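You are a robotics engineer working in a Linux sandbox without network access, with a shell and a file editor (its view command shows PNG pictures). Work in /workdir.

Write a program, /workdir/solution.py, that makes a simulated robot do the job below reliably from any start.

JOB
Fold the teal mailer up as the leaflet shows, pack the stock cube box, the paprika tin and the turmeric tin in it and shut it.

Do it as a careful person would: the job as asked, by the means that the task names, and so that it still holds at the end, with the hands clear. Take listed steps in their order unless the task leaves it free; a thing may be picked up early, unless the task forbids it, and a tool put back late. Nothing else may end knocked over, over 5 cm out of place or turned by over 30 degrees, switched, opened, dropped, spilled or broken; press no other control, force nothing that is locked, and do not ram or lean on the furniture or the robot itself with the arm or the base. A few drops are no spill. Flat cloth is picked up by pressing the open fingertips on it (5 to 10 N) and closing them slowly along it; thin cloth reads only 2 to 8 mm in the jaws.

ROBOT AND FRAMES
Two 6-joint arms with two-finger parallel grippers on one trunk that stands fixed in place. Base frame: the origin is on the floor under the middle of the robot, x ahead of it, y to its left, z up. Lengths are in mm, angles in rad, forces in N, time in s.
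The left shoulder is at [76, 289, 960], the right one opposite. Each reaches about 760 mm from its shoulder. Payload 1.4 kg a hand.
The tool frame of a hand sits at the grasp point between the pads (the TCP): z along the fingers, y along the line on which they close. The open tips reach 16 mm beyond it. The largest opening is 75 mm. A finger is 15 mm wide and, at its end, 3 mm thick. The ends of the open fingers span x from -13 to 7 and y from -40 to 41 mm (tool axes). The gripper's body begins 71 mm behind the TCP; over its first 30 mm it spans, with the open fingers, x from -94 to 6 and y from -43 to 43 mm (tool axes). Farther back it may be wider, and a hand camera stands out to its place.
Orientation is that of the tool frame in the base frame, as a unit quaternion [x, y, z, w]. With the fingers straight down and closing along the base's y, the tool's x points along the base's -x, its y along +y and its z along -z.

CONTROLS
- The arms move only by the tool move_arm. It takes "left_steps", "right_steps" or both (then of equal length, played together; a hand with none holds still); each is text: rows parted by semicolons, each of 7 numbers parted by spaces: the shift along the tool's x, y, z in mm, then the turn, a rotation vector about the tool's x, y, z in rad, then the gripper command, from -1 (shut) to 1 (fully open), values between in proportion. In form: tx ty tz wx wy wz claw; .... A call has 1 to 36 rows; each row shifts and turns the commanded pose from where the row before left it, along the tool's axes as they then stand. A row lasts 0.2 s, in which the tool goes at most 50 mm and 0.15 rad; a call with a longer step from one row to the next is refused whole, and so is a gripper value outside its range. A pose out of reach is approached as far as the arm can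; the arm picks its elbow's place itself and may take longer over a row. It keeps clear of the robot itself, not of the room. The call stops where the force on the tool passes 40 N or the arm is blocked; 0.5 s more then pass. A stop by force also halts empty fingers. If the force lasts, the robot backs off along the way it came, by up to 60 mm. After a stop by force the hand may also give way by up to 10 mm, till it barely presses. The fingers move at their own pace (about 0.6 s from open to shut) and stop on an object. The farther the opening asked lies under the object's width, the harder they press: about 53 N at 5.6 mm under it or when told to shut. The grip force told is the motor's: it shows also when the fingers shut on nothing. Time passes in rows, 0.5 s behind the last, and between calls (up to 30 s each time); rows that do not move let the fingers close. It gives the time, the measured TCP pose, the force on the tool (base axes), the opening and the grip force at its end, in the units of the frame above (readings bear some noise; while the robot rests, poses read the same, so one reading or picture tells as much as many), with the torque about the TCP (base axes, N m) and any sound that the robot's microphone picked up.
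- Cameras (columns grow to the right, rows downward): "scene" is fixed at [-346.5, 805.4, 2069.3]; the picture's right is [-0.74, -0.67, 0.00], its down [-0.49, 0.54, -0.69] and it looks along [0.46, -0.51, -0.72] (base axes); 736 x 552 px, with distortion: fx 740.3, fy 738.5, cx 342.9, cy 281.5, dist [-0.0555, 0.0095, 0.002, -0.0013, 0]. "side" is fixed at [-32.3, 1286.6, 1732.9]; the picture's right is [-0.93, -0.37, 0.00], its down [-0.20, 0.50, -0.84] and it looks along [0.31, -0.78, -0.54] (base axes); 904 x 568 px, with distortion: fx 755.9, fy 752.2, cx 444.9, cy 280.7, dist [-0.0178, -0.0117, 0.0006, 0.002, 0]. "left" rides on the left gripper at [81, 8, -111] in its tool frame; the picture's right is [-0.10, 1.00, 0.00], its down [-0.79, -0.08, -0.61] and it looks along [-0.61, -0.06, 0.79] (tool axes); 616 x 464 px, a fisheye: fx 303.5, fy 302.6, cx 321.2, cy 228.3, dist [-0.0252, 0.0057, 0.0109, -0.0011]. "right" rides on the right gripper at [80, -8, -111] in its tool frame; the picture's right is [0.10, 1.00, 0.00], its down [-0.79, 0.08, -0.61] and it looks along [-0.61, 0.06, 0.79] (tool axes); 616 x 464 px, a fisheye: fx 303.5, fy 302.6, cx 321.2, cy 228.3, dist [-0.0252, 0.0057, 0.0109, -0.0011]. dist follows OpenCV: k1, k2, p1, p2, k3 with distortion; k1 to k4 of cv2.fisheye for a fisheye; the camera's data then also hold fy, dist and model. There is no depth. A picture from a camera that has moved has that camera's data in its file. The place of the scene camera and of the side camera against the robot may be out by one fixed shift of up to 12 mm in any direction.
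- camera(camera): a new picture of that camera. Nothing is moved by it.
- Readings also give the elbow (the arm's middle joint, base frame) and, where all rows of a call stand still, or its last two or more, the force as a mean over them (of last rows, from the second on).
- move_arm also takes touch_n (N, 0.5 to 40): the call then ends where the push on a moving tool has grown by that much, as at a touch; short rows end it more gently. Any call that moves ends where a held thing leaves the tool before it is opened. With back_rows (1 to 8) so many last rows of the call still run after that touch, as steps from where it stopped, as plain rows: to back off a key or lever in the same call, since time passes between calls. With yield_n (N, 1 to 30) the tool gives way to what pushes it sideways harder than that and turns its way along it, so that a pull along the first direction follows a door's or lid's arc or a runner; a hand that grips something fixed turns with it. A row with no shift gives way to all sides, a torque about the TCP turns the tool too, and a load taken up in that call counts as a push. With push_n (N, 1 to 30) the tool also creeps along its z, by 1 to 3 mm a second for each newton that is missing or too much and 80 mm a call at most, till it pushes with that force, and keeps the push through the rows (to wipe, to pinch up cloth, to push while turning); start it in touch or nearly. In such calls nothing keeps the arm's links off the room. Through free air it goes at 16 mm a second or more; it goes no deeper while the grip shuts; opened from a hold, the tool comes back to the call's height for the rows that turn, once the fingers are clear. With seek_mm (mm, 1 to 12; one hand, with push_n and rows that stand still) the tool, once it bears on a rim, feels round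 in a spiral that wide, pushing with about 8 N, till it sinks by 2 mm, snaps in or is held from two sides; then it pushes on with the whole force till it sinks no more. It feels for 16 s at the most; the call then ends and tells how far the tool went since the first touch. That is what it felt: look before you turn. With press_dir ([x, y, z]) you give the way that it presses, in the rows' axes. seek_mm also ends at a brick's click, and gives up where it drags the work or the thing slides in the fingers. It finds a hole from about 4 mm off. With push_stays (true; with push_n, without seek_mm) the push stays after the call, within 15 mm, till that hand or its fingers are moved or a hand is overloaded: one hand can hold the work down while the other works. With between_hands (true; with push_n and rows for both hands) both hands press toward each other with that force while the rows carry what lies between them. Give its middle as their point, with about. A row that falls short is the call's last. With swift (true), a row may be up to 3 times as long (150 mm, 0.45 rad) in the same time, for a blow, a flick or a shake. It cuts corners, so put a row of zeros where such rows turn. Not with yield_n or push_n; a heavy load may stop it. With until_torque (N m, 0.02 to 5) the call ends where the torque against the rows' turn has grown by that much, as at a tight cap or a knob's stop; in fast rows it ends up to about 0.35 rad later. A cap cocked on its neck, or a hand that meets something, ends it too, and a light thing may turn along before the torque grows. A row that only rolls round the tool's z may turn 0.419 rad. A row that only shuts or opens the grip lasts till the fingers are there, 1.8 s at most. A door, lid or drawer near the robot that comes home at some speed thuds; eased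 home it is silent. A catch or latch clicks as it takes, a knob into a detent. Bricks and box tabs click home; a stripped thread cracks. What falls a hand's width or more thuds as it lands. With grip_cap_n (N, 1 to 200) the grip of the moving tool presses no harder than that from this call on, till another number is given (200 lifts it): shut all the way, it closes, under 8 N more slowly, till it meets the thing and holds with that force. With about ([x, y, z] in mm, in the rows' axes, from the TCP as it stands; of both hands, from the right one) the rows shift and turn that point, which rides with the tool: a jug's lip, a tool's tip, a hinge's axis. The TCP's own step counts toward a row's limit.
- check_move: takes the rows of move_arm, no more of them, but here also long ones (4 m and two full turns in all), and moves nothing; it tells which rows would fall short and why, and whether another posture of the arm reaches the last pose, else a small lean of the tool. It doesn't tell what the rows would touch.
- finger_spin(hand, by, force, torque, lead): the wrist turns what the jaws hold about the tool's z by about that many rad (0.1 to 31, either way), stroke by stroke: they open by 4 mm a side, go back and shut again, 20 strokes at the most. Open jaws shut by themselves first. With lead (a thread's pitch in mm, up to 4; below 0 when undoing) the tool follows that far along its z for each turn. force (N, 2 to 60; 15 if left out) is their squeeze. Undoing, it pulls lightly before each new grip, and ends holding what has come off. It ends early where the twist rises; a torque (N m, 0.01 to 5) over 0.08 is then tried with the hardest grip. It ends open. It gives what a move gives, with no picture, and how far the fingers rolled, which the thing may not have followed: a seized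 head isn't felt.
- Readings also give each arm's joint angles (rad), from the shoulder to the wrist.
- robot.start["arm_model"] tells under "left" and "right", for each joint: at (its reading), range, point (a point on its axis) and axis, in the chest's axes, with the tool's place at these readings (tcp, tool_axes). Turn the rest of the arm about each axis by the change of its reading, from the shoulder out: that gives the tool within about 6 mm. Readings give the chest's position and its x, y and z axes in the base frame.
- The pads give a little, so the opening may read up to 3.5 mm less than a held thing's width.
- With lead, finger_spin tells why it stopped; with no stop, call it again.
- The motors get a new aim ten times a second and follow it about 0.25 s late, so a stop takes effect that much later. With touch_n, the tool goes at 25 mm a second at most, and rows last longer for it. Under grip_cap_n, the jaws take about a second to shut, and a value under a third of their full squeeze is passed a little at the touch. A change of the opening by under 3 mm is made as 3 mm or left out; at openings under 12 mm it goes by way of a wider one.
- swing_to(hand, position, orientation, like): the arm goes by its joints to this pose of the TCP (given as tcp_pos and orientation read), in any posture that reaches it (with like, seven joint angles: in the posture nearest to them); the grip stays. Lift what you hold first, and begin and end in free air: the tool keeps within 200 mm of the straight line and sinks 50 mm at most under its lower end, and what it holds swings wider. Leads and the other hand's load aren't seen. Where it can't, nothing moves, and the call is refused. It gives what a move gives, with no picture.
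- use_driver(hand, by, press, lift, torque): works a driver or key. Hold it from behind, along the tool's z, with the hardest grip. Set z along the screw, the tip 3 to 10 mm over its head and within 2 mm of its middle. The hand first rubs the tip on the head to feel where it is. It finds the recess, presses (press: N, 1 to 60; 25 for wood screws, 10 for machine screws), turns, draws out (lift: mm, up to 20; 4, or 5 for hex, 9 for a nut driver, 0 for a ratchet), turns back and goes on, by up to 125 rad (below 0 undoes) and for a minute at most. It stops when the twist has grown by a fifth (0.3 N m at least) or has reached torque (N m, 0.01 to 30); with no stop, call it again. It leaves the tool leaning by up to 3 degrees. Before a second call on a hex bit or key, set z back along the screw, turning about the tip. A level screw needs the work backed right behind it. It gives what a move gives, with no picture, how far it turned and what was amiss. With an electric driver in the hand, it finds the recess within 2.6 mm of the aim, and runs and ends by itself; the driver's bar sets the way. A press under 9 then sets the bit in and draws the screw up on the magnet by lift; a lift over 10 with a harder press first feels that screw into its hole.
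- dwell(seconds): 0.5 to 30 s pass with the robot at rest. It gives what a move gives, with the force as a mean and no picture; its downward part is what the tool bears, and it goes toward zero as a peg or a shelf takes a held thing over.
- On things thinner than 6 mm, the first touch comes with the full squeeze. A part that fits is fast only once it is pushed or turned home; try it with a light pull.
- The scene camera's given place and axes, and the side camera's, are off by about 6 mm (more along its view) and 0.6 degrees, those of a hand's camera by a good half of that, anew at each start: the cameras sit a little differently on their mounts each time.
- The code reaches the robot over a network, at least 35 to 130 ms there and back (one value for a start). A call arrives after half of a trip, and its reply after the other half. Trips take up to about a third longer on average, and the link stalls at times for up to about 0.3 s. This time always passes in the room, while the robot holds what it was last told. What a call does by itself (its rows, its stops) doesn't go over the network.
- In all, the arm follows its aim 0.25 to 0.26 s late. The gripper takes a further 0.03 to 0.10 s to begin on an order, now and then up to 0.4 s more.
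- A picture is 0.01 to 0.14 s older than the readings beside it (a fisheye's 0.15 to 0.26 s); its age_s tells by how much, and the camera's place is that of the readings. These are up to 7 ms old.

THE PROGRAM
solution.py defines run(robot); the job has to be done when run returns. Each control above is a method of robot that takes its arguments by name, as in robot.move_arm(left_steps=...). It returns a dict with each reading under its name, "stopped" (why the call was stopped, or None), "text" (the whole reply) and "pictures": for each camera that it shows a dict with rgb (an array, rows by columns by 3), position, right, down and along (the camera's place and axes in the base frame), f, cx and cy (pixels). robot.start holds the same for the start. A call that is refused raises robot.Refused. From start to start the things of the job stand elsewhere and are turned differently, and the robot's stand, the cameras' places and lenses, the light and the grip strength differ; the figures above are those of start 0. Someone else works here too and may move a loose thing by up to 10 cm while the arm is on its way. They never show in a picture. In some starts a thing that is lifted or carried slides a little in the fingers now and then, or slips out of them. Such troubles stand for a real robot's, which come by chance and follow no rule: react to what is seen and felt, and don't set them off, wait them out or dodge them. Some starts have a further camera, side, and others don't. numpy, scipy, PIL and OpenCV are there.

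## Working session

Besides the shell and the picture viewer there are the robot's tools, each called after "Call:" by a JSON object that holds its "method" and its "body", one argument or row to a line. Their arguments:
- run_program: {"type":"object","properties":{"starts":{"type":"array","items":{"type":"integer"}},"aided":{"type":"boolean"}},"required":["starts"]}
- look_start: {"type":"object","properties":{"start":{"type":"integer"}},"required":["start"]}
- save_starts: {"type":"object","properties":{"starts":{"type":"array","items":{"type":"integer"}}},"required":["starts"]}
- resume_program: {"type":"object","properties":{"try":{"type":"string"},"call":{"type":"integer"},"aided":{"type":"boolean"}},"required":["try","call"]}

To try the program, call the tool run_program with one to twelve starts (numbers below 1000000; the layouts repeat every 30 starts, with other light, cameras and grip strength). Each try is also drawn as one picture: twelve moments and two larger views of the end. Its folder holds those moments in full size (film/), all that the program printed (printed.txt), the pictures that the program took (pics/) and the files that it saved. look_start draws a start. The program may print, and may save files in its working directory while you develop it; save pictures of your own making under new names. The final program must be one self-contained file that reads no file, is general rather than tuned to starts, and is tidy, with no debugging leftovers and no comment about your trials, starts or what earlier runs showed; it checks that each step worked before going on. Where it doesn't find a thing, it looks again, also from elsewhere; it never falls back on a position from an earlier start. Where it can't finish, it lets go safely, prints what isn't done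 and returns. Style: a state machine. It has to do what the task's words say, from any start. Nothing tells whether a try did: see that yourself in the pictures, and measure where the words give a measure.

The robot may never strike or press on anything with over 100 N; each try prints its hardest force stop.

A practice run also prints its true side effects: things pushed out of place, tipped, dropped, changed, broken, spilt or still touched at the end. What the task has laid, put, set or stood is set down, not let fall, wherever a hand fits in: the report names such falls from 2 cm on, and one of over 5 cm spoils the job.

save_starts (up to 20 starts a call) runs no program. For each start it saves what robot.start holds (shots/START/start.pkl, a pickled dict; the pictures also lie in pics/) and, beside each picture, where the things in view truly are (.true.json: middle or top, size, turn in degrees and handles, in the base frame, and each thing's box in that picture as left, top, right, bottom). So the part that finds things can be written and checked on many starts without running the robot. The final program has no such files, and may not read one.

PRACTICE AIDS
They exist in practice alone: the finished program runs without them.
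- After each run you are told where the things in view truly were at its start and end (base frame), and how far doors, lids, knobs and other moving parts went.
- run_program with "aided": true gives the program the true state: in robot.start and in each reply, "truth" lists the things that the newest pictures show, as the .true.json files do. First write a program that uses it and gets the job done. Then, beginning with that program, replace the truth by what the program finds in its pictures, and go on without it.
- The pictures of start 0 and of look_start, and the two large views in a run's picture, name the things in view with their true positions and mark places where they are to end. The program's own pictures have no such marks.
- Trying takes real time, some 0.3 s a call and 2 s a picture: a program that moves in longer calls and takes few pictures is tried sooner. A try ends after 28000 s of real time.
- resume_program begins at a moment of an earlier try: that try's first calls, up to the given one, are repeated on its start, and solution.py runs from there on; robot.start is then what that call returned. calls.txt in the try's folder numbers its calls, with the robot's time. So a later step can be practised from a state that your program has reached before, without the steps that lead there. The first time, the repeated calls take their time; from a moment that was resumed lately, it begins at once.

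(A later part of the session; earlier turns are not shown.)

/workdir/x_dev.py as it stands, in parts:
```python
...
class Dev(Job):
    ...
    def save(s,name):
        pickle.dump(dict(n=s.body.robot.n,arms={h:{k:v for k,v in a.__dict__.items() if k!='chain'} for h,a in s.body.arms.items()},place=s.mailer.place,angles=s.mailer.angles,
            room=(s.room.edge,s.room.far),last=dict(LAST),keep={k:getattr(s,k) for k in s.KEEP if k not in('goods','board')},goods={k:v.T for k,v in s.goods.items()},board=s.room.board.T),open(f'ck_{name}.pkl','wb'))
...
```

```bash
cd /workdir && cat src/i_goods.py src/j_pack.py src/l_look.py
```

```text
# ---------------------------------------------------------------- seeing the goods

BOX = 'stock cube box'
GOODS = {BOX: Thing(pose(), (18, 34, 10)), 'paprika tin': Thing(pose(), (0, 0, 10), 22), 'turmeric tin': Thing(pose(), (0, 0, 10), 22)}
BOARD = Thing(pose(), (135, 60, 6))


def coloured_part(name):
    """Corners of what has a thing's own colour: the whole box, the lid of a tin."""
    if name == BOX:
        return np.array(block((-18, 18), (-34, 34), (-10, 10)), float)
    return np.array([(22 * cosd(angle), 22 * sind(angle), z) for angle in range(0, 360, 12) for z in (-2, 10)])


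def without_print(image, size):
    return cv2.morphologyEx(image, cv2.MORPH_CLOSE, cv2.getStructuringElement(cv2.MORPH_ELLIPSE, (int(size) | 1,) * 2))


def find_good(views, name, allowed, support):
    """The pose of a thing somewhere on the allowed part of the map, or None. support gives the height of what lies under a point."""
    tint = without_print(np.max([view.overhead(view.tints[name], TABLE + 26) for view in views], 0), 7)
    score, found = (cv2.blur(tint, (9, 9)) - 0.7 * cv2.blur(tint, (27, 27))) * allowed, [(0.0, None)]
    while score.max() > 0.15 and len(found) < 5 and found[-1][0] < 0.8:
        spot = MAP.reshape(-1, 2)[score.argmax()]
        found.append(fit_good(views, name, vec(*spot, support(spot) + 10)))
        score = score * (np.linalg.norm(MAP - spot, axis=2) > 40)
    share, T = max(found, key=lambda fit: fit[0])
    return T if share > 0.55 else None


def fit_good(views, name, middle):
    """Fit a thing's outline to pictures. Gives the share of it that shows in the best of them, and the thing's pose."""
    corners, scales = coloured_part(name), [view.focal[0] / np.linalg.norm(middle - view.pose[:3, 3]) for view in views]
    tints = [without_print(view.tints[name], 26 * scale) for view, scale in zip(views, scales)]

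    def placed(x):
        return pose(rz(x[3]), middle + x[:3])

    def edges(view, tint, scale, T, mm):
        points, along = rim(corners[ConvexHull(view.project(carry(T, corners))).vertices], 4.0)
        points = points + 2 * along
        pixels, normals = across(view, carry(T, points), along @ T[:3, :3].T, view.pose)
        normals *= np.sign(((view.project(T[:3, 3]) - pixels) * normals).sum(1))[:, None]
        where, height, _, _ = find_steps(tint, pixels, normals, max(2.0, mm * scale))
        seen = pixels + (where[:, None] - 0.8 * (name == BOX)) * normals
        good = (height > 0.25) & (sample(view.hidden, seen - 3 * normals, 1.0) < 0.5)
        return lambda x: np.where(good, ((view.project(carry(placed(x), points)) - seen) * normals).sum(1), 9 * mm) / max(1.2, 1.5 * scale)

    def refined(start):
        x = start
        for mm in (14, 7, 3, 2):
            offsets = [edges(*each, placed(x), mm) for each in zip(views, tints, scales)]
            x = least_squares(lambda x: np.concatenate([off(x) for off in offsets] + [(x - start) / (20, 20, 0.5, 40)]), x,
                              loss='cauchy', f_scale=mm / 3).x
        return max((np.abs(off(x)) < 1.2).mean() for off in offsets), placed(x)
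    return max((refined(vec(0, 0, 0, yaw)) for yaw in (range(-75, 90, 30) if name == BOX else (0,))), key=lambda fit: fit[0])


# ---------------------------------------------------------------- packing

PADS = vec(-3, 0, 8)


def heading_of(v):
    return np.degrees(np.arctan2(v[1], v[0]))


def leaning(heading, lean):
    """A hand that closes level and points down and along a heading."""
    return rz(heading) @ ry(-lean) @ DOWN


class Packer(Folds):

    def __init__(self, body):
        super().__init__(body)
        self.goods, self.taken_at = self.room.goods, None

    def packed(self, name):
        thing, frame = self.goods[name], inverse(self.mailer.frame)
        u, v, w = np.abs(carry(frame @ thing.T, coloured_part(name))).max(0)
        return u < 58 and v < 82 and w < 50

    def packing(self, name, slot, flip):
        """A thing is taken across its width and set down at a slot of the floor, leaning about as it did when it was taken."""
        thing, hand = self.goods[name], 'right'
        middle, width, length = thing.T[:3, 3], 2 * (thing.half[1] + thing.radius), thing.half[0] + thing.radius
        radial, wide = heading_of(middle - self.body[hand].chain.shoulder), min(75.0, width + 24)
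        square = (heading_of(thing.T[:3, 0]) - radial + 90) % 180 - 90

        def build(m, p):
            heading = radial + (square - 180 * flip * np.sign(square) if name == BOX else p['heading'])
            pick = pose(leaning(heading, p['lean']), middle) @ pose(p=-PADS)
            pick = shifted(pick, max(0, middle[2] - 7 - lowest(pick, width)) * UP)
            held, lean, u, v = carry(inverse(pick), middle), p['lean'] + p['tip'], slot[0] + p['u'], slot[1] + p['v']

            def over(u, w, lean):
                return pose(leaning(m.place[2] + p['turn'], lean), m.spot('floor', u, v, w)) @ pose(p=-held)
            put = over(u, 3 + 10 * cosd(p['tip']) + length * abs(sind(p['tip'])), lean)
            put = shifted(put, max(0, TABLE + 4 - lowest(put, width)) * UP)
            high, loose = max(lean, p['high lean']), min(75.0, width + 10)
            steps = [Step(shifted(pick, 40 * UP), width=wide), Step(pick, width=wide), Step(shifted(pick, 70 * UP), width=width),
                     *(Step(T, width=width) for T in (over(-65, 100, high), over(-18, 78, high), shifted(put, m.way(-4, 0, 24)))),
                     Step(put, width=loose), Step(shifted(drawn_back(put, 40), 6 * UP), width=loose), Step(over(-65, 100, high), width=loose)]
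            return [(m, {hand: step}) for step in steps]
        free = {'lean': (46 if name == BOX else 33, 10), 'tip': (0, 7), 'high lean': (46, 10), 'u': (0, 2), 'v': (0, 1), 'turn': (0, 4 if name == BOX else 10)}
        return build, free if name == BOX else {**free, 'heading': (0, 25)}

    def pack(self, name):
        hand, arm, thing = 'right', self.body['right'], self.goods[name]
        others = [other for key, other in self.goods.items() if key != name]
        self.room.in_hand, self.room.far = name, max(self.room.far, thing.T[0, 3] + 70)
        slots = [(30, 0), (30, 25), (30, -25), (-18, 0)] if name == BOX else [(-16, 29), (-16, -29), (-16, 0), (28, 29), (28, -29)]
        slots = [slot for slot in slots if all(other.gap(carry(self.mailer.frame @ pose(p=(*slot, 13)), rim(coloured_part(name)[::2] * LEVEL, 8)[0])).min() > 1 for other in others)]
        if not slots:
            raise Trouble(f'there is no room in the mailer for the {name}')
        ways = [self.packing(name, slots[0], flip) for flip in (0, 1)] if name == BOX else [self.packing(name, slot, 0) for slot in slots[:2]]
        hover, pick, lifted, *way_in, put, clear, away = steps = [steps[hand] for _, steps in self.plan(ways)]
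        self.room.in_hand = None
        self.make_room(hand, steps)
        self.arrive({hand: hover})
        self.grasp(name, hover, pick)
        self.go({hand: Step(shifted(arm.meant, 70 * UP))}, speed=90)
        self.still_holds(name)
        self.room.in_hand = name
        self.haul(way_in[0].T)
        self.still_holds(name)
        self.confirm()
        self.go({hand: [step.T for step in way_in[1:]]}, speed=70)
        self.set_down(put.T)
        self.goods[name] = thing.at(put.T @ inverse(pick.T) @ thing.T)
        self.go({hand: [clear, away]}, speed=70)

    def haul(self, goal):
        self.go({'right': self.room.route('right', goal, self.body['right'].width, self.mailer, 30.0)}, speed=150, spin=0.5, by_joints=True)

    def set_down(self, T):
        arm = self.body['right']
        self.go({'right': [Step(shifted(T, 3 * UP), speed=40), Step(T, -3 * UP, speed=15)]})
        self.note(f'put h{arm.now[2, 3] - T[2, 3]:.1f} w{arm.width:.1f}')
        self.taken_at = None
        self.go({'right': [Step(arm.now, width=min(75.0, arm.width + more)) for more in (5, 5, 11, 11)]})

    def put_back(self):
        """Return a thing that is still in the fingers to where it was taken."""
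        T, self.taken_at = self.taken_at, None
        if T is not None and self.body['right'].width > 15:
            self.haul(shifted(T, 70 * UP))
            self.set_down(T)

    def grasp(self, name, hover, pick):
        """Look at the thing from just above, line the fingers up with it, come down and shut them."""
        hand, arm, planned = 'right', self.body['right'], self.goods[name].T
        for _ in range(5):
            seen = self.sight_good(name)
            twist = (heading_of(seen[:3, 0]) - heading_of(planned[:3, 0]) + 90) % 180 - 90 if name == BOX else 0.0
            shift = (seen[:3, 3] - planned[:3, 3]) * LEVEL
            if np.linalg.norm(shift) > 18 or abs(twist) > 12:
                raise Moved(f'the {name} has moved')
            change = pose(p=shift) @ about(planned, UP, twist)
            off = carry(inverse(change @ hover.T), carry(arm.now, PADS)) - PADS
            self.note(f'aim {off}')
            if abs(off[1]) < (0.9 if name == BOX else 3) and np.linalg.norm(off) < 5:
                break
            self.go({hand: [Step(change @ hover.T)] * 2}, speed=30)
        T = change @ pick.T
        self.go({hand: [Step(shifted(T, 22 * UP), speed=60), Step(T), Step(T)]}, speed=30)
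        self.note(f'down {carry(inverse(T), arm.now[:3, 3])}')
        if arm.now[2, 3] > T[2, 3] + 7:
            raise Trouble(f'a finger has landed on the {name}')
        self.go({hand: [Step(T, width=0.0)] * 6}, grip_cap_n=GRIP)
        self.taken_at = T
        self.note(f'shut w{arm.width:.1f}')
        self.still_holds(name)

    def still_holds(self, name):
        if self.body['right'].width < 15:
            raise Trouble(f'the {name} is not in the fingers')


# ---------------------------------------------------------------- looking

def lookout(hand, target, heading, elevation, distance):
    """The step in which a hand's camera has a target in plain view above the fingertips."""
    camera = target - distance * rz(heading) @ vec(cosd(elevation), 0, -sind(elevation))
    return Step(pose(leaning(heading, 76 - elevation), camera) @ pose(p=-MOUNTS[hand][:3, 3]), width=75.0)


def share_in_view(camera, place):
    """How much of the flat blank's outline a hand's camera would see above the fingers."""
    x, y, z = carry(inverse(camera) @ frame_of(place), outline_points()[0]).T
    return np.mean((np.abs(np.arctan2(x, z)) < 0.9) & (np.abs(np.arctan2(y, z) + 0.2) < 0.55))


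class Looker(Packer):
    """Finds the mailer and the goods, and keeps track of them."""

    def __init__(self, body):
        super().__init__(body)
        self.fixed = {name: None for name in ('scene', 'side') if name in body.robot.start['pictures']}
        self.last_seen = self.surveyed = None

    def view(self, camera):
        view = self.body.look(camera)
        if self.fixed.get(camera) is not None:
            view.pose = self.fixed[camera]
        for hand, arm in self.body.arms.items():
            centres = carry(arm.stand(arm.errors), balls(arm.chain, (arm.q + arm.errors[:6])[None], np.array([arm.width]))[0])
            if hand != camera:
                view.hide(centres, RADII + 6)
            else:
                finger = np.vstack([FINGERTIP, FINGER_SKIN]) + (0, arm.width / 2, 0)
                for part in (finger, finger * (1, -1, 1), PALM * (1, 1.7, 1)):
                    view.hide_solid(carry(arm.now, part))
        if camera in self.fixed:
            view.hide_solid(block((0, TRUNK_FRONT), (-400, 400), (TRUNK_HIGH - 40, TRUNK_HIGH)))
        if self.taken_at is not None:
            view.hide(self.body['right'].now[None, :3, 3], [48])
        return view

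    def park(self):
        for hand in SIDE if self.mailer else ():
            if self.body[hand].now[2, 3] < TABLE + 68:
                self.rest(hand)
        self.go({hand: [Step(pose(DOWN, (270, 400 * s, 950)), width=75.0)] for hand, s in SIDE.items()}, speed=200, by_joints=True)

    def locate_blank(self):
        """The blank's rough place from the fixed cameras, or else from the hands' cameras."""
        views = [self.view(name) for name in self.fixed]
        place, share = find_blank(views)
        for hand, s in SIDE.items():
            if share < 1.12:
                self.go({hand: lookout(hand, vec(460, 100 * s, TABLE), -35 * s, 55, 450)}, speed=200, by_joints=True)
                views.append(self.view(hand))
                self.park()
                place, share = find_blank(views)
        if share < 0.8:
            raise Trouble('the flat mailer is nowhere to be seen')
        return place, views

    def study_blank(self, hand, place):
        """Pictures of the blank from many attitudes of a hand, each with the camera's pose over the blank. They also show the camera's mount."""
        arm, s, rng, middle = self.body[hand], SIDE[hand], np.random.default_rng(1), vec(*place[:2], TABLE)
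        near = middle + (arm.chain.shoulder - middle) * LEVEL * max(0, 1 - 560 / np.linalg.norm((middle - arm.chain.shoulder) * LEVEL))
        poses = [lookout(hand, middle + 60 * UP, heading * s, 55, 400).T for heading in (-60, -35)]
        poses += [pose(leaning(rng.uniform(-70, 70) + 10 - 20 * s, rng.uniform(-15, 40)) @ rx(rng.uniform(-25, 25)),
                       near + rng.uniform((-60, -120, 70), (90, 120, 130))) for _ in range(400)]
        poses = [T for T in poses if share_in_view(T @ arm.mount, place) > 0.4]
        poses = [T for T in poses if leeway(arm.joints_for(T)) > 0.12][:10]
        shots, mounts = [], []
        while poses:
            T = poses.pop(np.argmin([np.abs(arm.joints_for(T) - arm.q).max() for T in poses]))
            self.go({hand: [T, T]}, speed=200, spin=0.7, by_joints=True)
            view = self.view(hand)
            seen = find_blank([view], place[2] + np.arange(-9, 10, 3))[0]
            camera, weight, count = camera_over_blank(view, inverse(frame_of(seen)) @ view.pose)
            shots += [(view, camera, weight)] * (count > 60)
            mounts.append(find_mount(view, MOUNTS[hand]))
        mounts = [mount for mount in mounts if mount is not None]
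        if len(shots) < 6 or not mounts:
            raise Trouble(f'the {hand} camera sees too little of the mailer')
        arm.mount = MOUNTS[hand] @ nudge(np.median(mounts, 0))
        self.park()
        return shots

    def survey(self):
        """The flat blank is the ruler by which both arms and all cameras are set right."""
        self.park()
        place, _ = self.locate_blank()
        shots = self.study_blank('left', place) + self.study_blank('right', place)
        after, views = self.locate_blank()
        if np.linalg.norm(after - place) > 9:
            raise Moved('the mailer has moved')
        place, misfit = calibrate(self.body, shots, place)
        self.note(f'calibrated {place} {np.round(misfit).astype(int)}')
        for view in views[:len(self.fixed)]:
            camera, _, count = camera_over_blank(view, inverse(frame_of(find_blank([view], [place[2]])[0])) @ view.pose)
            if count > 120:
                self.fixed[view.name] = frame_of(place) @ camera
        self.mailer = self.last_seen = self.surveyed = Mailer(place)
        if self.room.board is None:
            self.room.edge, self.room.far = find_table_edge(self.view('scene'), place), max(self.mailer.cloud[:, 0].max() + 10, 650)
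            self.note(f'edge {self.room.edge}')
            self.search_goods(GOODS)
            self.room.board = BOARD.at(pose(self.goods[BOX].T[:3, :3], self.goods['paprika tin'].T[:3, 3] - 16 * UP))

    def support(self, spot):
        """The height of what lies under a point of the map."""
        point = vec(*spot, TABLE + 6)
        return TABLE + (3 if self.mailer.holds(point) else 12 if not self.room.board or self.room.board.gap(point) < 0 else 0)

    def trusted(self):
        return [self.view(name) for name, camera in self.fixed.items() if camera is not None]

    def track_good(self, name, views):
        """Find a thing where it was, or else anywhere in reach. Tells whether it was seen."""
        share, T = fit_good(views, name, self.goods[name].T[:3, 3]) if name in self.goods else (0, None)
        if share < 0.5:
            reach = np.linalg.norm(MAP - self.body['right'].chain.shoulder[:2], axis=2) < 760
            T = find_good(views, name, reach & (MAP[..., 0] > self.room.edge - 60), self.support)
        if T is not None:
            self.goods[name] = GOODS[name].at(T)
        return T is not None

    def search_goods(self, names):
        """Look for things with the right hand's camera from one place after another till all are found."""
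        names, shoulder = list(names), self.body['right'].chain.shoulder
        targets = [self.goods[name].T[:3, 3] for name in names if name in self.goods][:1]
        for target in targets + [vec(x, y, TABLE) for x, y in ((480, -200), (420, 40), (420, -380), (600, -60))]:
            if names:
                step = lookout('right', target, heading_of(target - shoulder), 58, 360)
                try:
                    self.make_room('right', [step])
                    self.travel('right', step.T, step.width)
                except Blocked:
                    continue
                views = [self.view('right')] + self.trusted()
                names = [name for name in names if not self.track_good(name, views)]
        if names:
            raise Trouble(f'the {names[0]} is nowhere to be seen')

    def sight_good(self, name):
        if not self.track_good(name, [self.view('right')]):
            raise Moved(f'the {name} is not under the hand')
        return self.goods[name].T

    def inspect(self):
        """Look at the mailer with both hands from its front corners, and at the goods."""
        m, self.room.in_hand = self.mailer, None
        target = m.spot('floor', 25, 0, 25 + 55 * sind(m.angles['back']) * cosd(m.angles['lid']))

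        def build(p):
            return [(m, {hand: lookout(hand, target, 0.5 * m.place[2] - s * p[hand], p['elevation'], p['distance']) for hand, s in SIDE.items()})]
        free = {'left': (48, 10), 'right': (48, 10), 'elevation': (54, 4), 'distance': (400, 30)}
        self.arrive(build(self.room.best(build, free)[2])[0][1])
        views = [self.view(hand) for hand in SIDE] + self.trusted()
        self.perceive(views)
        return [name for name in GOODS if not self.track_good(name, views)]

    def judge(self, views):
        """The mailer as the pictures show it. It is looked for as it should be after the last step, and as it was before."""
        known = {name: self.mailer.angles[name] for hand in self.latched for name in NAMES if re.match(f'{hand} (top|inner|.*ear)', name)}
        known.update({f'{hand} {part}': 0.0 for hand in self.unrolled for part in ('top', 'inner')})
        fit = recognised(views, [self.mailer.bent(known), self.mailer.bent({**self.last_seen.angles, **known})], known)
        self.note(f'judged {fit.share():.2f}')
        if fit.share() < 0.35:
            raise Trouble('the mailer is not to be made out')
        return mailer_of(fit.state)

    def perceive(self, views):
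        """Take in the mailer as it is seen. What lies in it has moved with it."""
        self.mailer = self.judge(views)
        motion = self.mailer.frame @ inverse(self.last_seen.frame)
        self.goods.update({name: thing.at(motion @ thing.T) for name, thing in self.goods.items() if self.last_seen.holds(thing.T[:3, 3])})
        self.latched = {hand for hand in self.latched if self.mailer.angles[f'{hand} outer'] > 70}
        self.last_seen = self.mailer

    def confirm(self):
        """Make sure that the mailer still lies where the hands have come for it."""
        self.compare([self.view(hand) for hand in SIDE] + self.trusted()[:1])

    def compare(self, views):
        fit = Fit(views, self.mailer, NAMES)
        fit.polish((10, 6, 4, 3))
        self.note(f'confirmed {fit.share():.2f} {(fit.state - fit.expected)[:3]}')
        if fit.share() < 0.25 or np.linalg.norm((fit.state - fit.expected)[:3] * (1, 1, 1.5)) > 6:
            raise Moved('the mailer has moved')
```

```bash
cd /workdir && cp -r src bak/src_ctx18a && grep -n "tuck\|press the lid" runs/099_start108/log.txt | head; awk '/== pack the/{p=NR} {a[NR]=$0} END{for(i=p;i<=NR;i++) print substr(a[i],1,220)}' runs/099_start108/log.txt | head -90; ls runs/099_start108/pics | tail -50 | tr '\n' ' '
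```

```text
506:== tuck the flap in [915] t1812 real3021
515:== tuck the flap in [930] t1854 real3098
539:== tuck the flap in [963] t1903 real3192
562:== tuck the flap in [996] t1968 real3310
584:== tuck the flap in [1028] t2028 real3433
606:== tuck the flap in [1060] t2087 real3531
== pack the stock cube box [885] t1770 real2949
  plan 4.3 m-2.4 47 0 50 0 0 0
  aim [2.8 -4.5 -11.1]
  aim [-2.3 -2.6 -1.2]
  aim [-2.6 -2.5 -1.8]
  aim [-2.5 -1.7 0.1]
  aim [-2.4 -2.1 -0.9]
  down [-4.4 -3.3 -0.1]
  shut w67.7
  confirmed 0.64 [-1.4 1.8 -0.1]
  put h-2.0 w67.7
  judged 0.70
  SEEN (449.9,131.6,7.1) F=88 B=91 lid=1 flap=64 eLF=83 eRF=83 eLB=84 eRB=84 oL=90 oR=89 tL=79 tR=79 iL=101 iR=101 wL=96 wR=102 ERR(1,0,-0) eLF:83/90 eRF:83/90 eLB:84/90 eRB:84/90
== tuck the flap in [915] t1812 real3021
  plan 9.5 m2.0 71 -12 -10 10 48
  plan there 1.4 m7.3 45 -22 10 14 -42 385 87 -2
  plan 0.3 m7.7 25 14 0 0
  confirmed 0.65 [-0.2 1.8 0.1]
  took w2.3 M(448,129,742,7,t1) flap=65
  carried M(397,86,747,-1,t5) wR=103 flap=59
  judged 0.71 M(395,86,-1)
  SEEN (398.4,87.6,-1.4) F=88 B=90 lid=3 flap=58 eLF=83 eRF=83 eLB=84 eRB=84 oL=90 oR=89 tL=79 tR=79 iL=101 iR=101 wL=96 wR=103 ERR(1,-1,-0) eLF:83/90 eRF:83/90 eLB:84/90 eRB:84/90
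== tuck the flap in [930] t1854 real3098
  plan 1.8 m6.5 47 -23 6 12 -43
  confirmed 0.63 [-1 0.9 0.3]
  entered 4.2
  1.0 lag[1 -3 -1] P[0 0 0] H13 s1 w46/47 flap=60
  2.0 lag[-3 -2 -2] P[0 0 -2] H15 s0 w43/43 lid=5 flap=73
  3.0 lag[0 -1 -2] P[0 -1 -4] H14 s0 w40/40 lid=11 flap=102
  4.0 lag[-1 -1 -2] P[0 -1 -5] H15 s0 w35/34 lid=24 flap=113
  5.0 lag[0 0 -3] P[1 -1 -7] H14 s1 w35/35 M(396,86,-1) lid=38 flap=116
  6.0 lag[3 1 9] P[2 -1 -8] H13 s5 w40/40 M(402,87,-1) lid=62 flap=105
  7.0 lag[1 0 -2] P[3 0 -7] H14 s6 w45/45 M(403,87,-2) lid=63 flap=99
  8.0 lag[-1 0 -11] P[3 0 -7] H12 s6 w48/49 F=91 B=90 lid=64 flap=100
  8.4 lag[-3 1 -13] P[3 0 -9] H12 s7 w52/51 B=89 lid=65 flap=99
  8.6 lag[-3 2 -14] P[2 0 -11] H13 s6 w52/52 flap=98
  8.8 lag[-3 2 -15] P[2 0 -13] H13 s6 w52/53 M(404,87,-2) lid=66
  9.0 lag[-6 3 -15] P[1 0 -15] H13 s6 w54/54 M(404,87,-1) tL=82 lid=65 flap=102
  9.2 lag[-7 3 -14] P[-2 1 -14] H14 s5 w55/55 lid=66
  9.4 lag[-8 3 -16] P[-2 1 -15] H14 s5 w55/56
  9.6 lag[-10 4 -16] P[-2 1 -15] H12 s6 w59/57 lid=65
  9.8 lag[-11 4 -15] P[-2 1 -15] H12 s6 w59/59
  10.0 lag[-12 3 -16] P[-3 1 -15] H14 s4 w59/60
  held
  judged 0.48 M(399,86,-2) F=90 iL=97 lid=42 flap=68
  SEEN (401.9,89.8,-1.9) F=96 B=92 lid=40 flap=70 eLF=83 eRF=83 eLB=84 eRB=84 oL=91 oR=89 tL=79 tR=79 iL=101 iR=101 wL=97 wR=87 ERR(0,1,-0) F:96/90 eLF:83/90 eRF:83/90 eLB:84/90 eRB:84/90 wR:87/103
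== tuck the flap in [963] t1903 real3192
  plan 2.7 m7.3 61 -12 -14 12 50
  confirmed 0.38 [-0.6 0.4 0.1] B=90
  entered 3.6
  1.0 lag[-3 0 -4] P[0 0 0] H14 s0 w55/55
  2.0 lag[-13 5 -10] P[3 0 -1] H14 s0 w60/60 lid=49
  3.0 lag[-4 -1 -9] P[1 1 -1] H15 s0 w57/55 lid=56
  3.7 lag[-4 -4 -14] P[0 0 1] H13 s0 w49/47 M(402,86,-3) lid=54
  3.9 lag[-2 -4 -7] P[0 0 -1] H14 s0 w44/44 lid=59
  4.4 lag[7 8 23] P[1 -1 -6] H16 s1 w41/41 lid=79
  5.4 lag[5 8 18] P[1 1 -7] H16 s1 w41/42 B=91 lid=84 flap=63
  6.4 lag[2 2 4] P[2 2 -5] H14 s1 w47/47 flap=62
  7.4 lag[8 -1 7] P[2 2 -6] H15 s1 w51/51 M(403,86,-3) F=91 lid=85 flap=63
  8.4 lag[1 1 3] P[4 1 -7] H16 s1 w57/57 M(403,85,-3) flap=64
  9.4 lag[-10 1 -2] P[2 1 -6] H14 s1 w63/64 M(403,86,-3)
  10.0 lag[-6 -5 -6] P[0 1 -7] H15 s1 w68/68
  10.0 lag[-4 -7 -7] P[-1 0 -8] H16 s1 w68/68 flap=62
  10.0 lag[-6 -7 -7] P[-1 -1 -9] H15 s1 w68/68 flap=60
  10.0 lag[-4 -8 -7] P[-2 -1 -10] H14 s1 w68/68 flap=59
  10.0 lag[-6 -5 -6] P[-2 -2 -11] H16 s1 w68/68 lid=86 flap=58
  held flap=57
  judged 0.51 M(403,82,-1) lid=53 flap=62
  SEEN (405.6,85.1,-0.9) F=90 B=92 lid=53 flap=64 eLF=83 eRF=83 eLB=84 eRB=84 oL=90 oR=89 tL=79 tR=79 iL=101 iR=101 wL=96 wR=93 ERR(0,-0,0) eLF:83/90 eRF:83/90 eLB:84/90 eRB:84/90 wR:93/103
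== tuck the flap in [996] t1968 real3310
  plan 2.0 m7.2 47 -12 13 11 -50
  confirmed 0.49 [-0.6 -0.1 0.3]
  entered 4.5
  1.0 lag[-1 -7 1] P[0 0 0] H13 s0 w63/62 lid=55 flap=63
  2.0 lag[-10 -3 -12] P[3 -1 0] H13 s0 w69/69 lid=60
  3.0 lag[1 1 -4] P[1 -1 -1] H14 s0 w66/65 M(408,82,-1) lid=69
  4.0 lag[1 1 -4] P[1 -1 0] H13 s0 w50/50 lid=71
  5.0 lag[10 -13 22] P[2 -1 -8] H13 s0 w46/45 lid=84
  6.0 lag[9 -8 12] P[2 -2 -6] H13 s0 w50/49 M(408,81,-1) lid=85 flap=64
  7.0 lag[5 -4 7] P[3 -3 -6] H14 s1 w54/54 M(408,80,-1) flap=65
  8.0 lag[-4 -4 2] P[4 -3 -6] H14 s0 w60/60
  9.0 lag[-7 4 -4] P[1 -3 -6] H15 s1 w68/68
  9.0 lag[-7 3 -4] P[0 -2 -7] H13 s0 w68/68 flap=62
  9.0 lag[-7 4 -3] P[-1 -1 -8] H14 s0 w68/68 flap=60
  9.0 lag[-7 3 -4] P[-1 -1 -9] H13 s0 w68/68 flap=59
  9.0 lag[-5 5 -3] P[-2 0 -9] H12 s0 w68/68 lid=86 flap=58
  9.0 lag[-8 3 -4] P[-2 1 -10] H13 s0 w68/68 flap=57
  9.0 lag[-5 3 -3] P[-3 1 -10] H12 s0 w68/68 flap=56
  held
  judged 0.49 M(406,81,-2) lid=54 flap=60
930_right.json 930_right.png 932_right.json 932_right.png 934_right.json 934_right.png 940_left.json 940_left.png 941_right.json 941_right.png 942_scene.json 942_scene.png 943_side.json 943_side.png 950_left.json 950_left.png 951_right.json 951_right.png 952_scene.json 952_scene.png 953_side.json 953_side.png 956_left.json 956_left.png 957_right.json 957_right.png 958_scene.json 958_scene.png 959_side.json 959_side.png 965_left.json 965_left.png 966_right.json 966_right.png 967_scene.json 967_scene.png 968_side.json 968_side.png 971_left.json 971_left.png 972_right.json 972_right.png 973_scene.json 973_scene.png 974_side.json 974_side.png 998_left.json 998_left.png 999_right.json 999_right.png 
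```

```bash
cd /workdir && cat src/e_model.py && cat lg.sh seg.sh sub.py && cat /tmp/t2.py | head -40
```

```text
# ---------------------------------------------------------------- the mailer

def mirror(points):
    return [(u, -v) for u, v in points[::-1]]


def cut_panels():
    """Name: parent, hinge and outline of each panel in the flat blank (u to the lid, v to the left)."""
    panels = {}

    def add(name, parent, origin, heading, outline):
        panels[name] = (parent, pose(rz(heading), (*origin, 1.5)), np.array(outline, float))

    for name, parent, u, half in (
            ('floor', None, 0, [(-59, 98.2), (59, 98.2)]),
            ('front', 'floor', -59, [(-107, 3), (-110, 7), (-117, 10), (-117, 95), (-59, 95)]),
            ('back', 'floor', 59, [(59, 95), (117, 95)]),
            ('lid', 'back', 117, [(117, 88), (231.5, 88)]),
            ('flap', 'lid', 231.5, [(231.5, 83), (265, 83), (277, 77), (283, 63)])):
        add(name, parent, (u, 0), 180 * (u < 0), half + mirror(half))
    ear = [(64, 95), (64, 148), (66, 150), (99, 150), (112, 127), (114.5, 95)]
    for name, parent, v, outline in (
            ('front ear', 'front', 95, [(-u, v) for u, v in ear[::-1]]),
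            ('back ear', 'back', 95, ear),
            ('outer', 'floor', 98.2, [(-60, 98.2), (-60, 156.3), (60, 156.3), (60, 98.2)]),
            ('top', 'outer', 156.3, [(-57, 156.3), (-56, 163.2), (56, 163.2), (57, 156.3)]),
            ('inner', 'top', 163.2, [(-56, 163.2), (-53, 219), (53, 219), (56, 163.2)]),
            ('wing', 'lid', 87, [(121, 87), (125, 101), (135, 114), (150, 126), (167, 136), (207, 136), (224, 87)])):
        for hand, s in SIDE.items():
            add(f'{hand} {name}', parent if parent in panels else f'{hand} {parent}', (0, s * v), 90 * s,
                outline if s > 0 else mirror(outline))
    return panels


PANELS = cut_panels()


@lru_cache(4096)
def creased(name, angle):
    """How a panel is moved against its parent when their crease is folded by an angle."""
    hinge = PANELS[name][1]
    return hinge @ pose(ry(-angle)) @ inverse(hinge)


def rim(outline, spacing):
    """Points round an outline, with the direction of the edge at each."""
    points, along = [], []
    for a, b in zip(outline, np.roll(outline, -1, 0)):
        count = int(np.ceil(np.linalg.norm(b - a) / spacing))
        points += list(a + np.arange(count)[:, None] / count * (b - a))
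        along += [unit(b - a)] * count
    return np.array(points), np.array(along)


def cover(outline, height):
    """Points on an outline and spread over its inside."""
    low, high = outline.min(0), outline.max(0)
    grid = [(u, v) for u in np.arange(low[0] + 9, high[0], 13) for v in np.arange(low[1] + 9, high[1], 13)
            if cv2.pointPolygonTest(outline.astype(np.float32), (float(u), float(v)), True) > 4]
    points = np.vstack([rim(outline, 6)[0], np.reshape(grid, (-1, 2))])
    return np.c_[points, np.full(len(points), height)]


COVERS = {name: cover(panel[2], 1.5) for name, panel in PANELS.items()}


class Mailer:
    """Where the mailer is (x, y, yaw in degrees) and how far each panel is folded."""

    def __init__(self, place, angles=None, yielding=(), raised=np.eye(4)):
        self.place, self.yielding, self.raised = vec(*place), yielding, raised
        self.angles = dict(angles or dict.fromkeys(PANELS, 0.0))
        self.frame = frame_of(self.place) @ raised
        self.folds, self.variants, self.berth = {None: self.frame}, {}, None

    def variant(self, place, changes, yielding, raised):
        key = (tuple(place), tuple(changes.items()), yielding, raised.tobytes())
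        if key not in self.variants:
            if len(self.variants) > 40:
                self.variants.clear()
            self.variants[key] = Mailer(place, {**self.angles, **changes}, yielding, raised)
        return self.variants[key]

    def bent(self, changes, yielding=()):
        """The same mailer with other angles; yielding panels are ones that a finger may push aside."""
        return self.variant(self.place, changes, yielding, self.raised)

    def moved(self, place, lift=0.0):
        return self.variant(place, {}, self.yielding, pose(p=(0, 0, lift)))

    def tipped(self, name, angle):
        """The same mailer tipped up about a crease of its floor, with the panel beyond it left on the table."""
        hinge = PANELS[name][1]
        return self.variant(self.place, {name: angle}, ('flap',), hinge @ pose(ry(angle)) @ inverse(hinge))

    def fold(self, name):
        """The pose that takes a panel from the flat blank to where it is in the room."""
        if name not in self.folds:
            self.folds[name] = self.fold(PANELS[name][0]) @ creased(name, self.angles[name])
        return self.folds[name]

    def spot(self, name, u, v, w=0.0):
        """A point of a panel: w is 0 on its outer face and 3 on its inner face."""
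        return carry(self.fold(name), (u, v, w))

    def inward(self, name):
        return self.fold(name)[:3, 2]

    def way(self, u, v, w):
        return self.frame[:3, :3] @ vec(u, v, w)

    def holds(self, point):
        u, v, w = carry(inverse(self.frame), point)
        return abs(u) < 52 and abs(v) < 85 and w < 55

    @cached_property
    def cloud(self):
        return np.vstack([carry(self.fold(name), COVERS[name]) for name in PANELS if name not in self.yielding])

    @cached_property
    def tall(self):
        return self.cloud[::3][self.cloud[::3, 2] > TABLE + 45]
#!/bin/bash
# lg.sh run : brief log
grep -E "^==|TROUBLE|plan |calib|judged 0.[0-6]|after [2-9]|ERR\(.*\) .*:" runs/$1/log.txt | awk '/^==/{printf "\n%s |",$0;next} /plan there/{printf " there %s %s (%s %s %s)",$3,$4,$(NF-2),$(NF-1),$NF;next} /plan/{printf " %s %s",$2,$3;next} /ERR/{sub(/.*ERR/,"ERR");gsub(/ [A-Za-z]*=[-0-9]*| M\(.*\)/,"")} {printf " %s",$0}' | sed 's/ real[0-9]*//; s/== //; s/ the / /' | cut -c1-230; echo
#!/bin/bash
# seg.sh run call [count] : log of the step that begins at a call
awk -v c="[$2]" -v n=${3:-1} '/^==/{if(index($0,c))on=1; if(on&&k++>=n)exit} on' runs/$1/log.txt | sed 's/ real[0-9]*//' | cut -c1-190
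def sub(f,a,b,n=1):
    f=f if '/' in f or f.endswith('.py') else __import__('glob').glob(f'/workdir/src/{f}_*.py')[0]
    s=open(f).read();assert s.count(a)>=1,(f,a);open(f,'w').write(s.replace(a,b,n))
exec(open('/workdir/off.py').read())
import json
def from_ck(path):
    d=pickle.load(open('/workdir/runs/'+path,'rb'));j=offline(d['place'],d['angles'],d['room'][1],d['room'][0])
    for h in SIDE: j.body[h].__dict__.update(d['arms'][h])
    j.goods.update({k:GOODS[k].at(T) for k,T in d['goods'].items()});j.room.board=BOARD.at(d['board']);return j
if __name__=='__main__':
  j=from_ck('098_start75/ck_0126.pkl');attempt(j,lambda j:j.pinch_wing())
  steps=[s['left'] for _,s in j.moments];o=j.room.ordered('left',steps);r=j.room.standing('right')[1]
  print(gap_between(o,r))
  Q={}
  for h in SIDE:
    f=sorted(glob.glob(f'runs/098_start75/pics/*_{h}.json'))[-1] if (glob:=__import__('glob')) else 0
    c=json.load(open(f));T=pose(np.array([c[k] for k in('right','down','along')]).T,c['position'])@inverse(MOUNTS[h]);ch=j.body[h].chain
    Q[h]=balls(ch,ch.solve(T)[None],np.array([75.]))[0];print(f,T[:3,3])
  g=distances(Q['left'],Q['right'])-RADII[:,None]-RADII;i=np.unravel_index(g.argmin(),g.shape);print(g.min(),i,Q['left'][i[0]],Q['right'][i[1]],len(RADII))
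```

```bash
cd /workdir && python -c "
from PIL import Image
ims=[Image.open(f'runs/099_start108/pics/{n}.png') for n in ('956_left','957_right','965_left','966_right')]
W=Image.new('RGB',(1232,928))
for i,im in enumerate(ims): W.paste(im,((i%2)*616,(i//2)*464))
W.save('/tmp/a.png')"; for r in 103 106 107; do awk '/== tuck the flap/{p=NR} {a[NR]=$0} END{for(i=p;i<=NR;i++) print substr(a[i],1,150)}' runs/099_start$r/log.txt | head -24; done
```

```text
== tuck the flap in [951] t1975 real3360
  plan 3.9 m5.8 55 -23 12 10 -52
  confirmed 0.51 [1.8 1.8 -0.5]
  entered 1.2 M(402,119,-3)
  1.0 lag[1 -2 -1] P[0 0 0] H14 s0 w47/48
  2.0 lag[0 -2 -1] P[0 0 -2] H14 s0 w43/43 lid=5 flap=72
  3.0 lag[4 1 -2] P[0 0 -4] H12 s0 w40/40 B=91 lid=9 flap=100
  4.0 lag[-1 1 -4] P[1 0 -5] H14 s0 w33/34 lid=20 flap=116
  5.0 lag[-4 1 -7] P[2 0 -7] H13 s0 w34/35 lid=31 wR=97 flap=124
  5.9 lag[-3 -1 -1] P[2 0 -8] H14 s0 w38/39 lid=45 flap=127
  6.9 lag[5 -3 5] P[3 0 -8] H14 s0 w42/44 M(403,119,-3) lid=64 flap=121
  7.9 lag[6 -3 6] P[4 0 -8] H12 s0 w49/48 lid=74 flap=112
  8.9 lag[5 -4 6] P[4 -1 -8] H12 s0 w54/53 lid=80 flap=105
  9.9 lag[1 -4 6] P[4 -1 -9] H14 s0 w60/59 lid=86 flap=94
  10.9 lag[-2 -5 5] P[2 -1 -8] H15 s0 w67/67 lid=91 flap=88
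  11.0 lag[1 -2 5] P[2 -2 -7] H13 s0 w67/68
  held
  judged 0.68
  SEEN (396.3,125.7,-2.2) F=88 B=92 lid=91 flap=85 eLF=87 eRF=84 eLB=83 eRB=81 oL=89 oR=88 tL=79 tR=79 iL=101 iR=101 wL=74 wR=95 ERR(-0,1,-0) eRF:84/9
== None [980] t2029 real3476
== tuck the flap in [831] t1669 real2810
  plan 4.3 m4.7 59 -9 -12 12 49
  confirmed 0.46 [-0.3 0.8 0 ]
  entered 1.6
  1.0 lag[2 0 5] P[0 0 0] H13 s1 w47/47 lid=3 flap=61
  2.0 lag[-5 1 -1] P[1 0 -1] H13 s1 w44/43 lid=5 flap=68
  2.9 lag[3 -6 1] P[0 0 -3] H14 s0 w41/40 B=91 lid=10 flap=102
  3.9 lag[-4 -4 -7] P[0 -1 -4] H15 s1 w34/34 lid=19 flap=111
  4.8 lag[-4 -4 -7] P[1 -1 -7] H16 s1 w35/35 lid=30 flap=119
  5.7 lag[2 0 7] P[2 -1 -8] H13 s1 w38/38 M(424,116,1) lid=53 flap=117
  6.7 lag[6 0 11] P[3 -1 -7] H16 s1 w42/43 M(423,116,1) lid=70 flap=110
  7.7 lag[7 2 12] P[4 -1 -6] H16 s2 w49/48 M(423,115,1) B=90 lid=80 flap=98
  8.7 lag[5 2 9] P[4 -1 -6] H14 s2 w53/52 M(422,115,2) lid=82 flap=96
  9.7 lag[-2 4 7] P[5 0 -7] H15 s3 w58/58 M(421,115,742,2,t1) lid=86 flap=94
  10.7 lag[-11 5 6] P[3 0 -6] H16 s8 w65/65 M(416,114,3) lid=90 flap=89
  11.0 lag[-3 -2 5] P[0 1 -6] H14 s10 w68/68 M(415,114,3) B=91 lid=92 flap=88
  held M(414,114,3)
  judged 0.74
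  SEEN (395.4,117.3,5.1) F=89 B=91 lid=91 flap=84 eLF=86 eRF=86 eLB=85 eRB=82 oL=89 oR=89 tL=79 tR=79 iL=101 iR=101 wL=73 wR=75 ERR(1,0,-0) eLB:85/90 
== None [861] t1726 real2899
== tuck the flap in [776] t1548 real2626
  plan 2.9 m3.9 65 -19 18 19 -42
  confirmed 0.71 [-0.9 -0.8 -0.1]
  entered 4.1 M(418,-29,-12)
  1.0 lag[3 1 -1] P[0 0 0] H16 s1 w49/48
  2.0 lag[1 1 0] P[0 0 -2] H14 s1 w43/44 lid=6 flap=77
  3.0 lag[0 0 -1] P[1 0 -3] H15 s1 w40/40 B=91 lid=10 flap=102
  4.0 lag[-1 0 -4] P[0 0 -5] H15 s0 w34/34 lid=22 flap=113
  5.0 lag[-4 0 -8] P[1 0 -7] H16 s0 w35/35 lid=33 flap=119
  5.8 lag[3 -1 4] P[2 0 -8] H15 s1 w38/39 lid=54
  6.8 lag[5 2 6] P[3 0 -8] H14 s3 w42/44 M(419,-29,742,-12) lid=68 flap=114
  7.8 lag[9 3 4] P[4 0 -7] H15 s4 w49/48 M(419,-28,-12) lid=75 flap=104
  8.8 lag[6 1 6] P[4 1 -8] H14 s4 w53/53 M(419,-27,-12) F=89 B=90 lid=82 flap=97
  9.8 lag[-2 -7 7] P[4 1 -9] H15 s4 w59/59 M(419,-27,-13) lid=88 flap=92
  10.8 lag[-9 -7 4] P[2 0 -8] H15 s4 w66/67 M(418,-27,-13) B=91 lid=91 flap=88
  11.0 lag[-7 -1 3] P[1 -1 -7] H15 s4 w66/68 M(417,-27,-12)
  held F=90
  judged 0.76
  SEEN (415.8,-21.3,-12.1) F=89 B=91 lid=91 flap=84 eLF=85 eRF=87 eLB=83 eRB=87 oL=90 oR=89 tL=79 tR=79 iL=101 iR=101 wL=74 wR=72 ERR(0,-0,-0) eLF:85/
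== None [805] t1606 real2727
```

View /tmp/a.png

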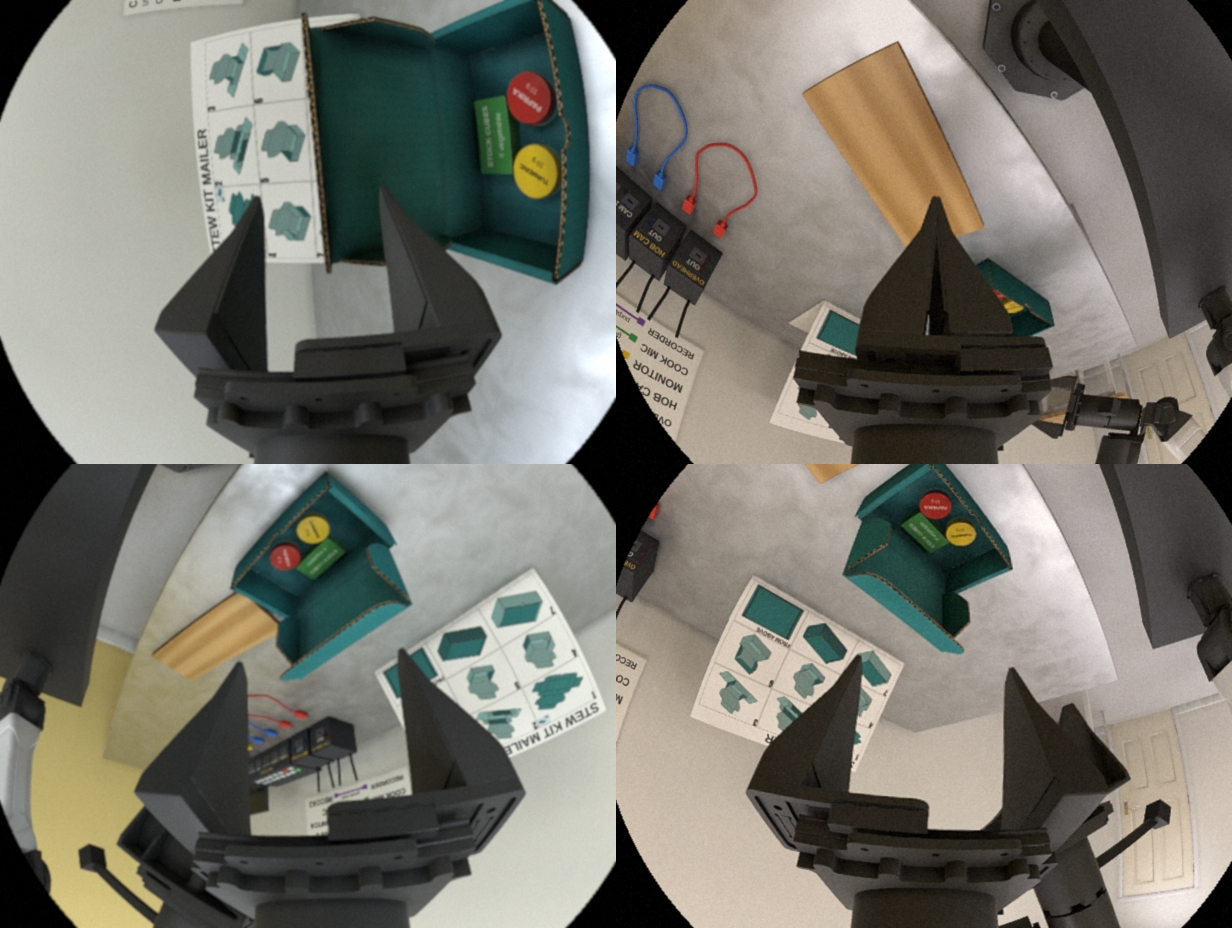

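```bash
cd /workdir && for f in runs/09[5-9]_*/log.txt; do awk -v f=${f:5:12} '/^==/{if(on)printf " -> next: %s\n",$0; on=0} /^== set the front wall/{on=1;printf "%s ",f; mx=0} on&&/ F=[0-9]+/&&!/SEEN/{match($0,/ F=[0-9]+/);v=substr($0,RSTART+3,RLENGTH-3)+0; if(v>mx)mx=v; last=v} on&&/SEEN/{match($0,/ F=[0-9]+/);printf "max %d rest %d seen %s",mx,last,substr($0,RSTART+3,RLENGTH-3)}' $f; done | cut -c1-110
```

```text
095_start52/ max 156 rest 93 seen 92 -> next: == turn the left back ear in [361] t752 real161
096_start37/ max 113 rest 66 seen 66 -> next: == set the front wall [310] t653 real986
096_start37/ max 147 rest 88 seen 87 -> next: == turn the left back ear in [341] t713 real1113
097_start37/ max 160 rest 96 seen 95 -> next: == turn the left back ear in [208] t392 real660
097_start46/ max 160 rest 96 seen 94 -> next: == turn the left back ear in [227] t423 real727
098_start63/ max 161 rest 96 seen 95 -> next: == turn the left back ear in [224] t404 real729
098_start65/ max 162 rest 97 seen 95 -> next: == turn the left back ear in [218] t392 real684
098_start66/ max 71 rest 39 seen 37 -> next: == set the front wall [182] t348 real595
098_start66/ max 0 rest 39 seen 37 -> next: == set the back wall [195] t374 real636
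098_start66/ max 0 rest 39 seen 34 -> next: == set the front wall [254] t592 real2285
098_start66/ max 161 rest 96 seen 95 -> next: == turn the left back ear in [287] t664 real2378
098_start68/ max 0 rest 0 seen 30 -> next: == set the front wall [215] t415 real1362
098_start68/ max 160 rest 96 seen 95 -> next: == turn the left back ear in [248] t517 real1872
098_start70/ max 160 rest 95 seen 94 -> next: == turn the left back ear in [231] t436 real1796
098_start72/ max 160 rest 96 seen 95 -> next: == turn the left back ear in [234] t411 real1345
098_start76/ 098_start78/ 098_start79/ max 0 rest 0 seen 31 -> next: == set the front wall [200] t361 real636
098_start79/ max 160 rest 96 seen 95 -> next: == turn the left back ear in [233] t421 real1337
099_start103 max 0 rest 0 seen 33 -> next: == set the front wall [280] t564 real1047
099_start103 max 160 rest 95 seen 94 -> next: == turn the left back ear in [315] t630 real1170
099_start106 max 0 rest 0 seen 30 -> next: == set the front wall [195] t386 real746
099_start106 max 161 rest 96 seen 96 -> next: == turn the left back ear in [228] t449 real857
099_start107 max 0 rest 0 seen 32 -> next: == set the front wall [210] t419 real772
099_start107 max 162 rest 97 seen 96 -> next: == turn the left back ear in [243] t484 real883
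099_start108 max 0 rest 0 seen 29 -> next: == set the front wall [263] t511 real927
099_start108 max 160 rest 96 seen 95 -> next: == turn the left back ear in [296] t571 real1021
099_start109 max 0 rest 0 seen 32 -> next: == set the front wall [195] t397 real710
099_start109 max 160 rest 96 seen 95 -> next: == turn the left back ear in [228] t461 real814
099_start118 max 0 rest 0 seen 29 -> next: == set the front wall [377] t764 real1458
099_start118 max 160 rest 96 seen 95 -> next: == turn the left back ear in [410] t831 real1557
099_start94/ max 0 rest 0 seen 20 -> next: == set the front wall [245] t462 real807
099_start94/ max 161 rest 96 seen 96 -> next: == turn the left back ear in [279] t526 real913
099_start98/ max 160 rest 96 seen 95 -> next: == turn the left back ear in [407] t770 real1391
099_start99/ max 0 rest 0 seen 31 -> next: == set the front wall [195] t377 real721
099_start99/ max 162 rest 97 seen 96 -> next: == turn the left back ear in [228] t445 real842
```

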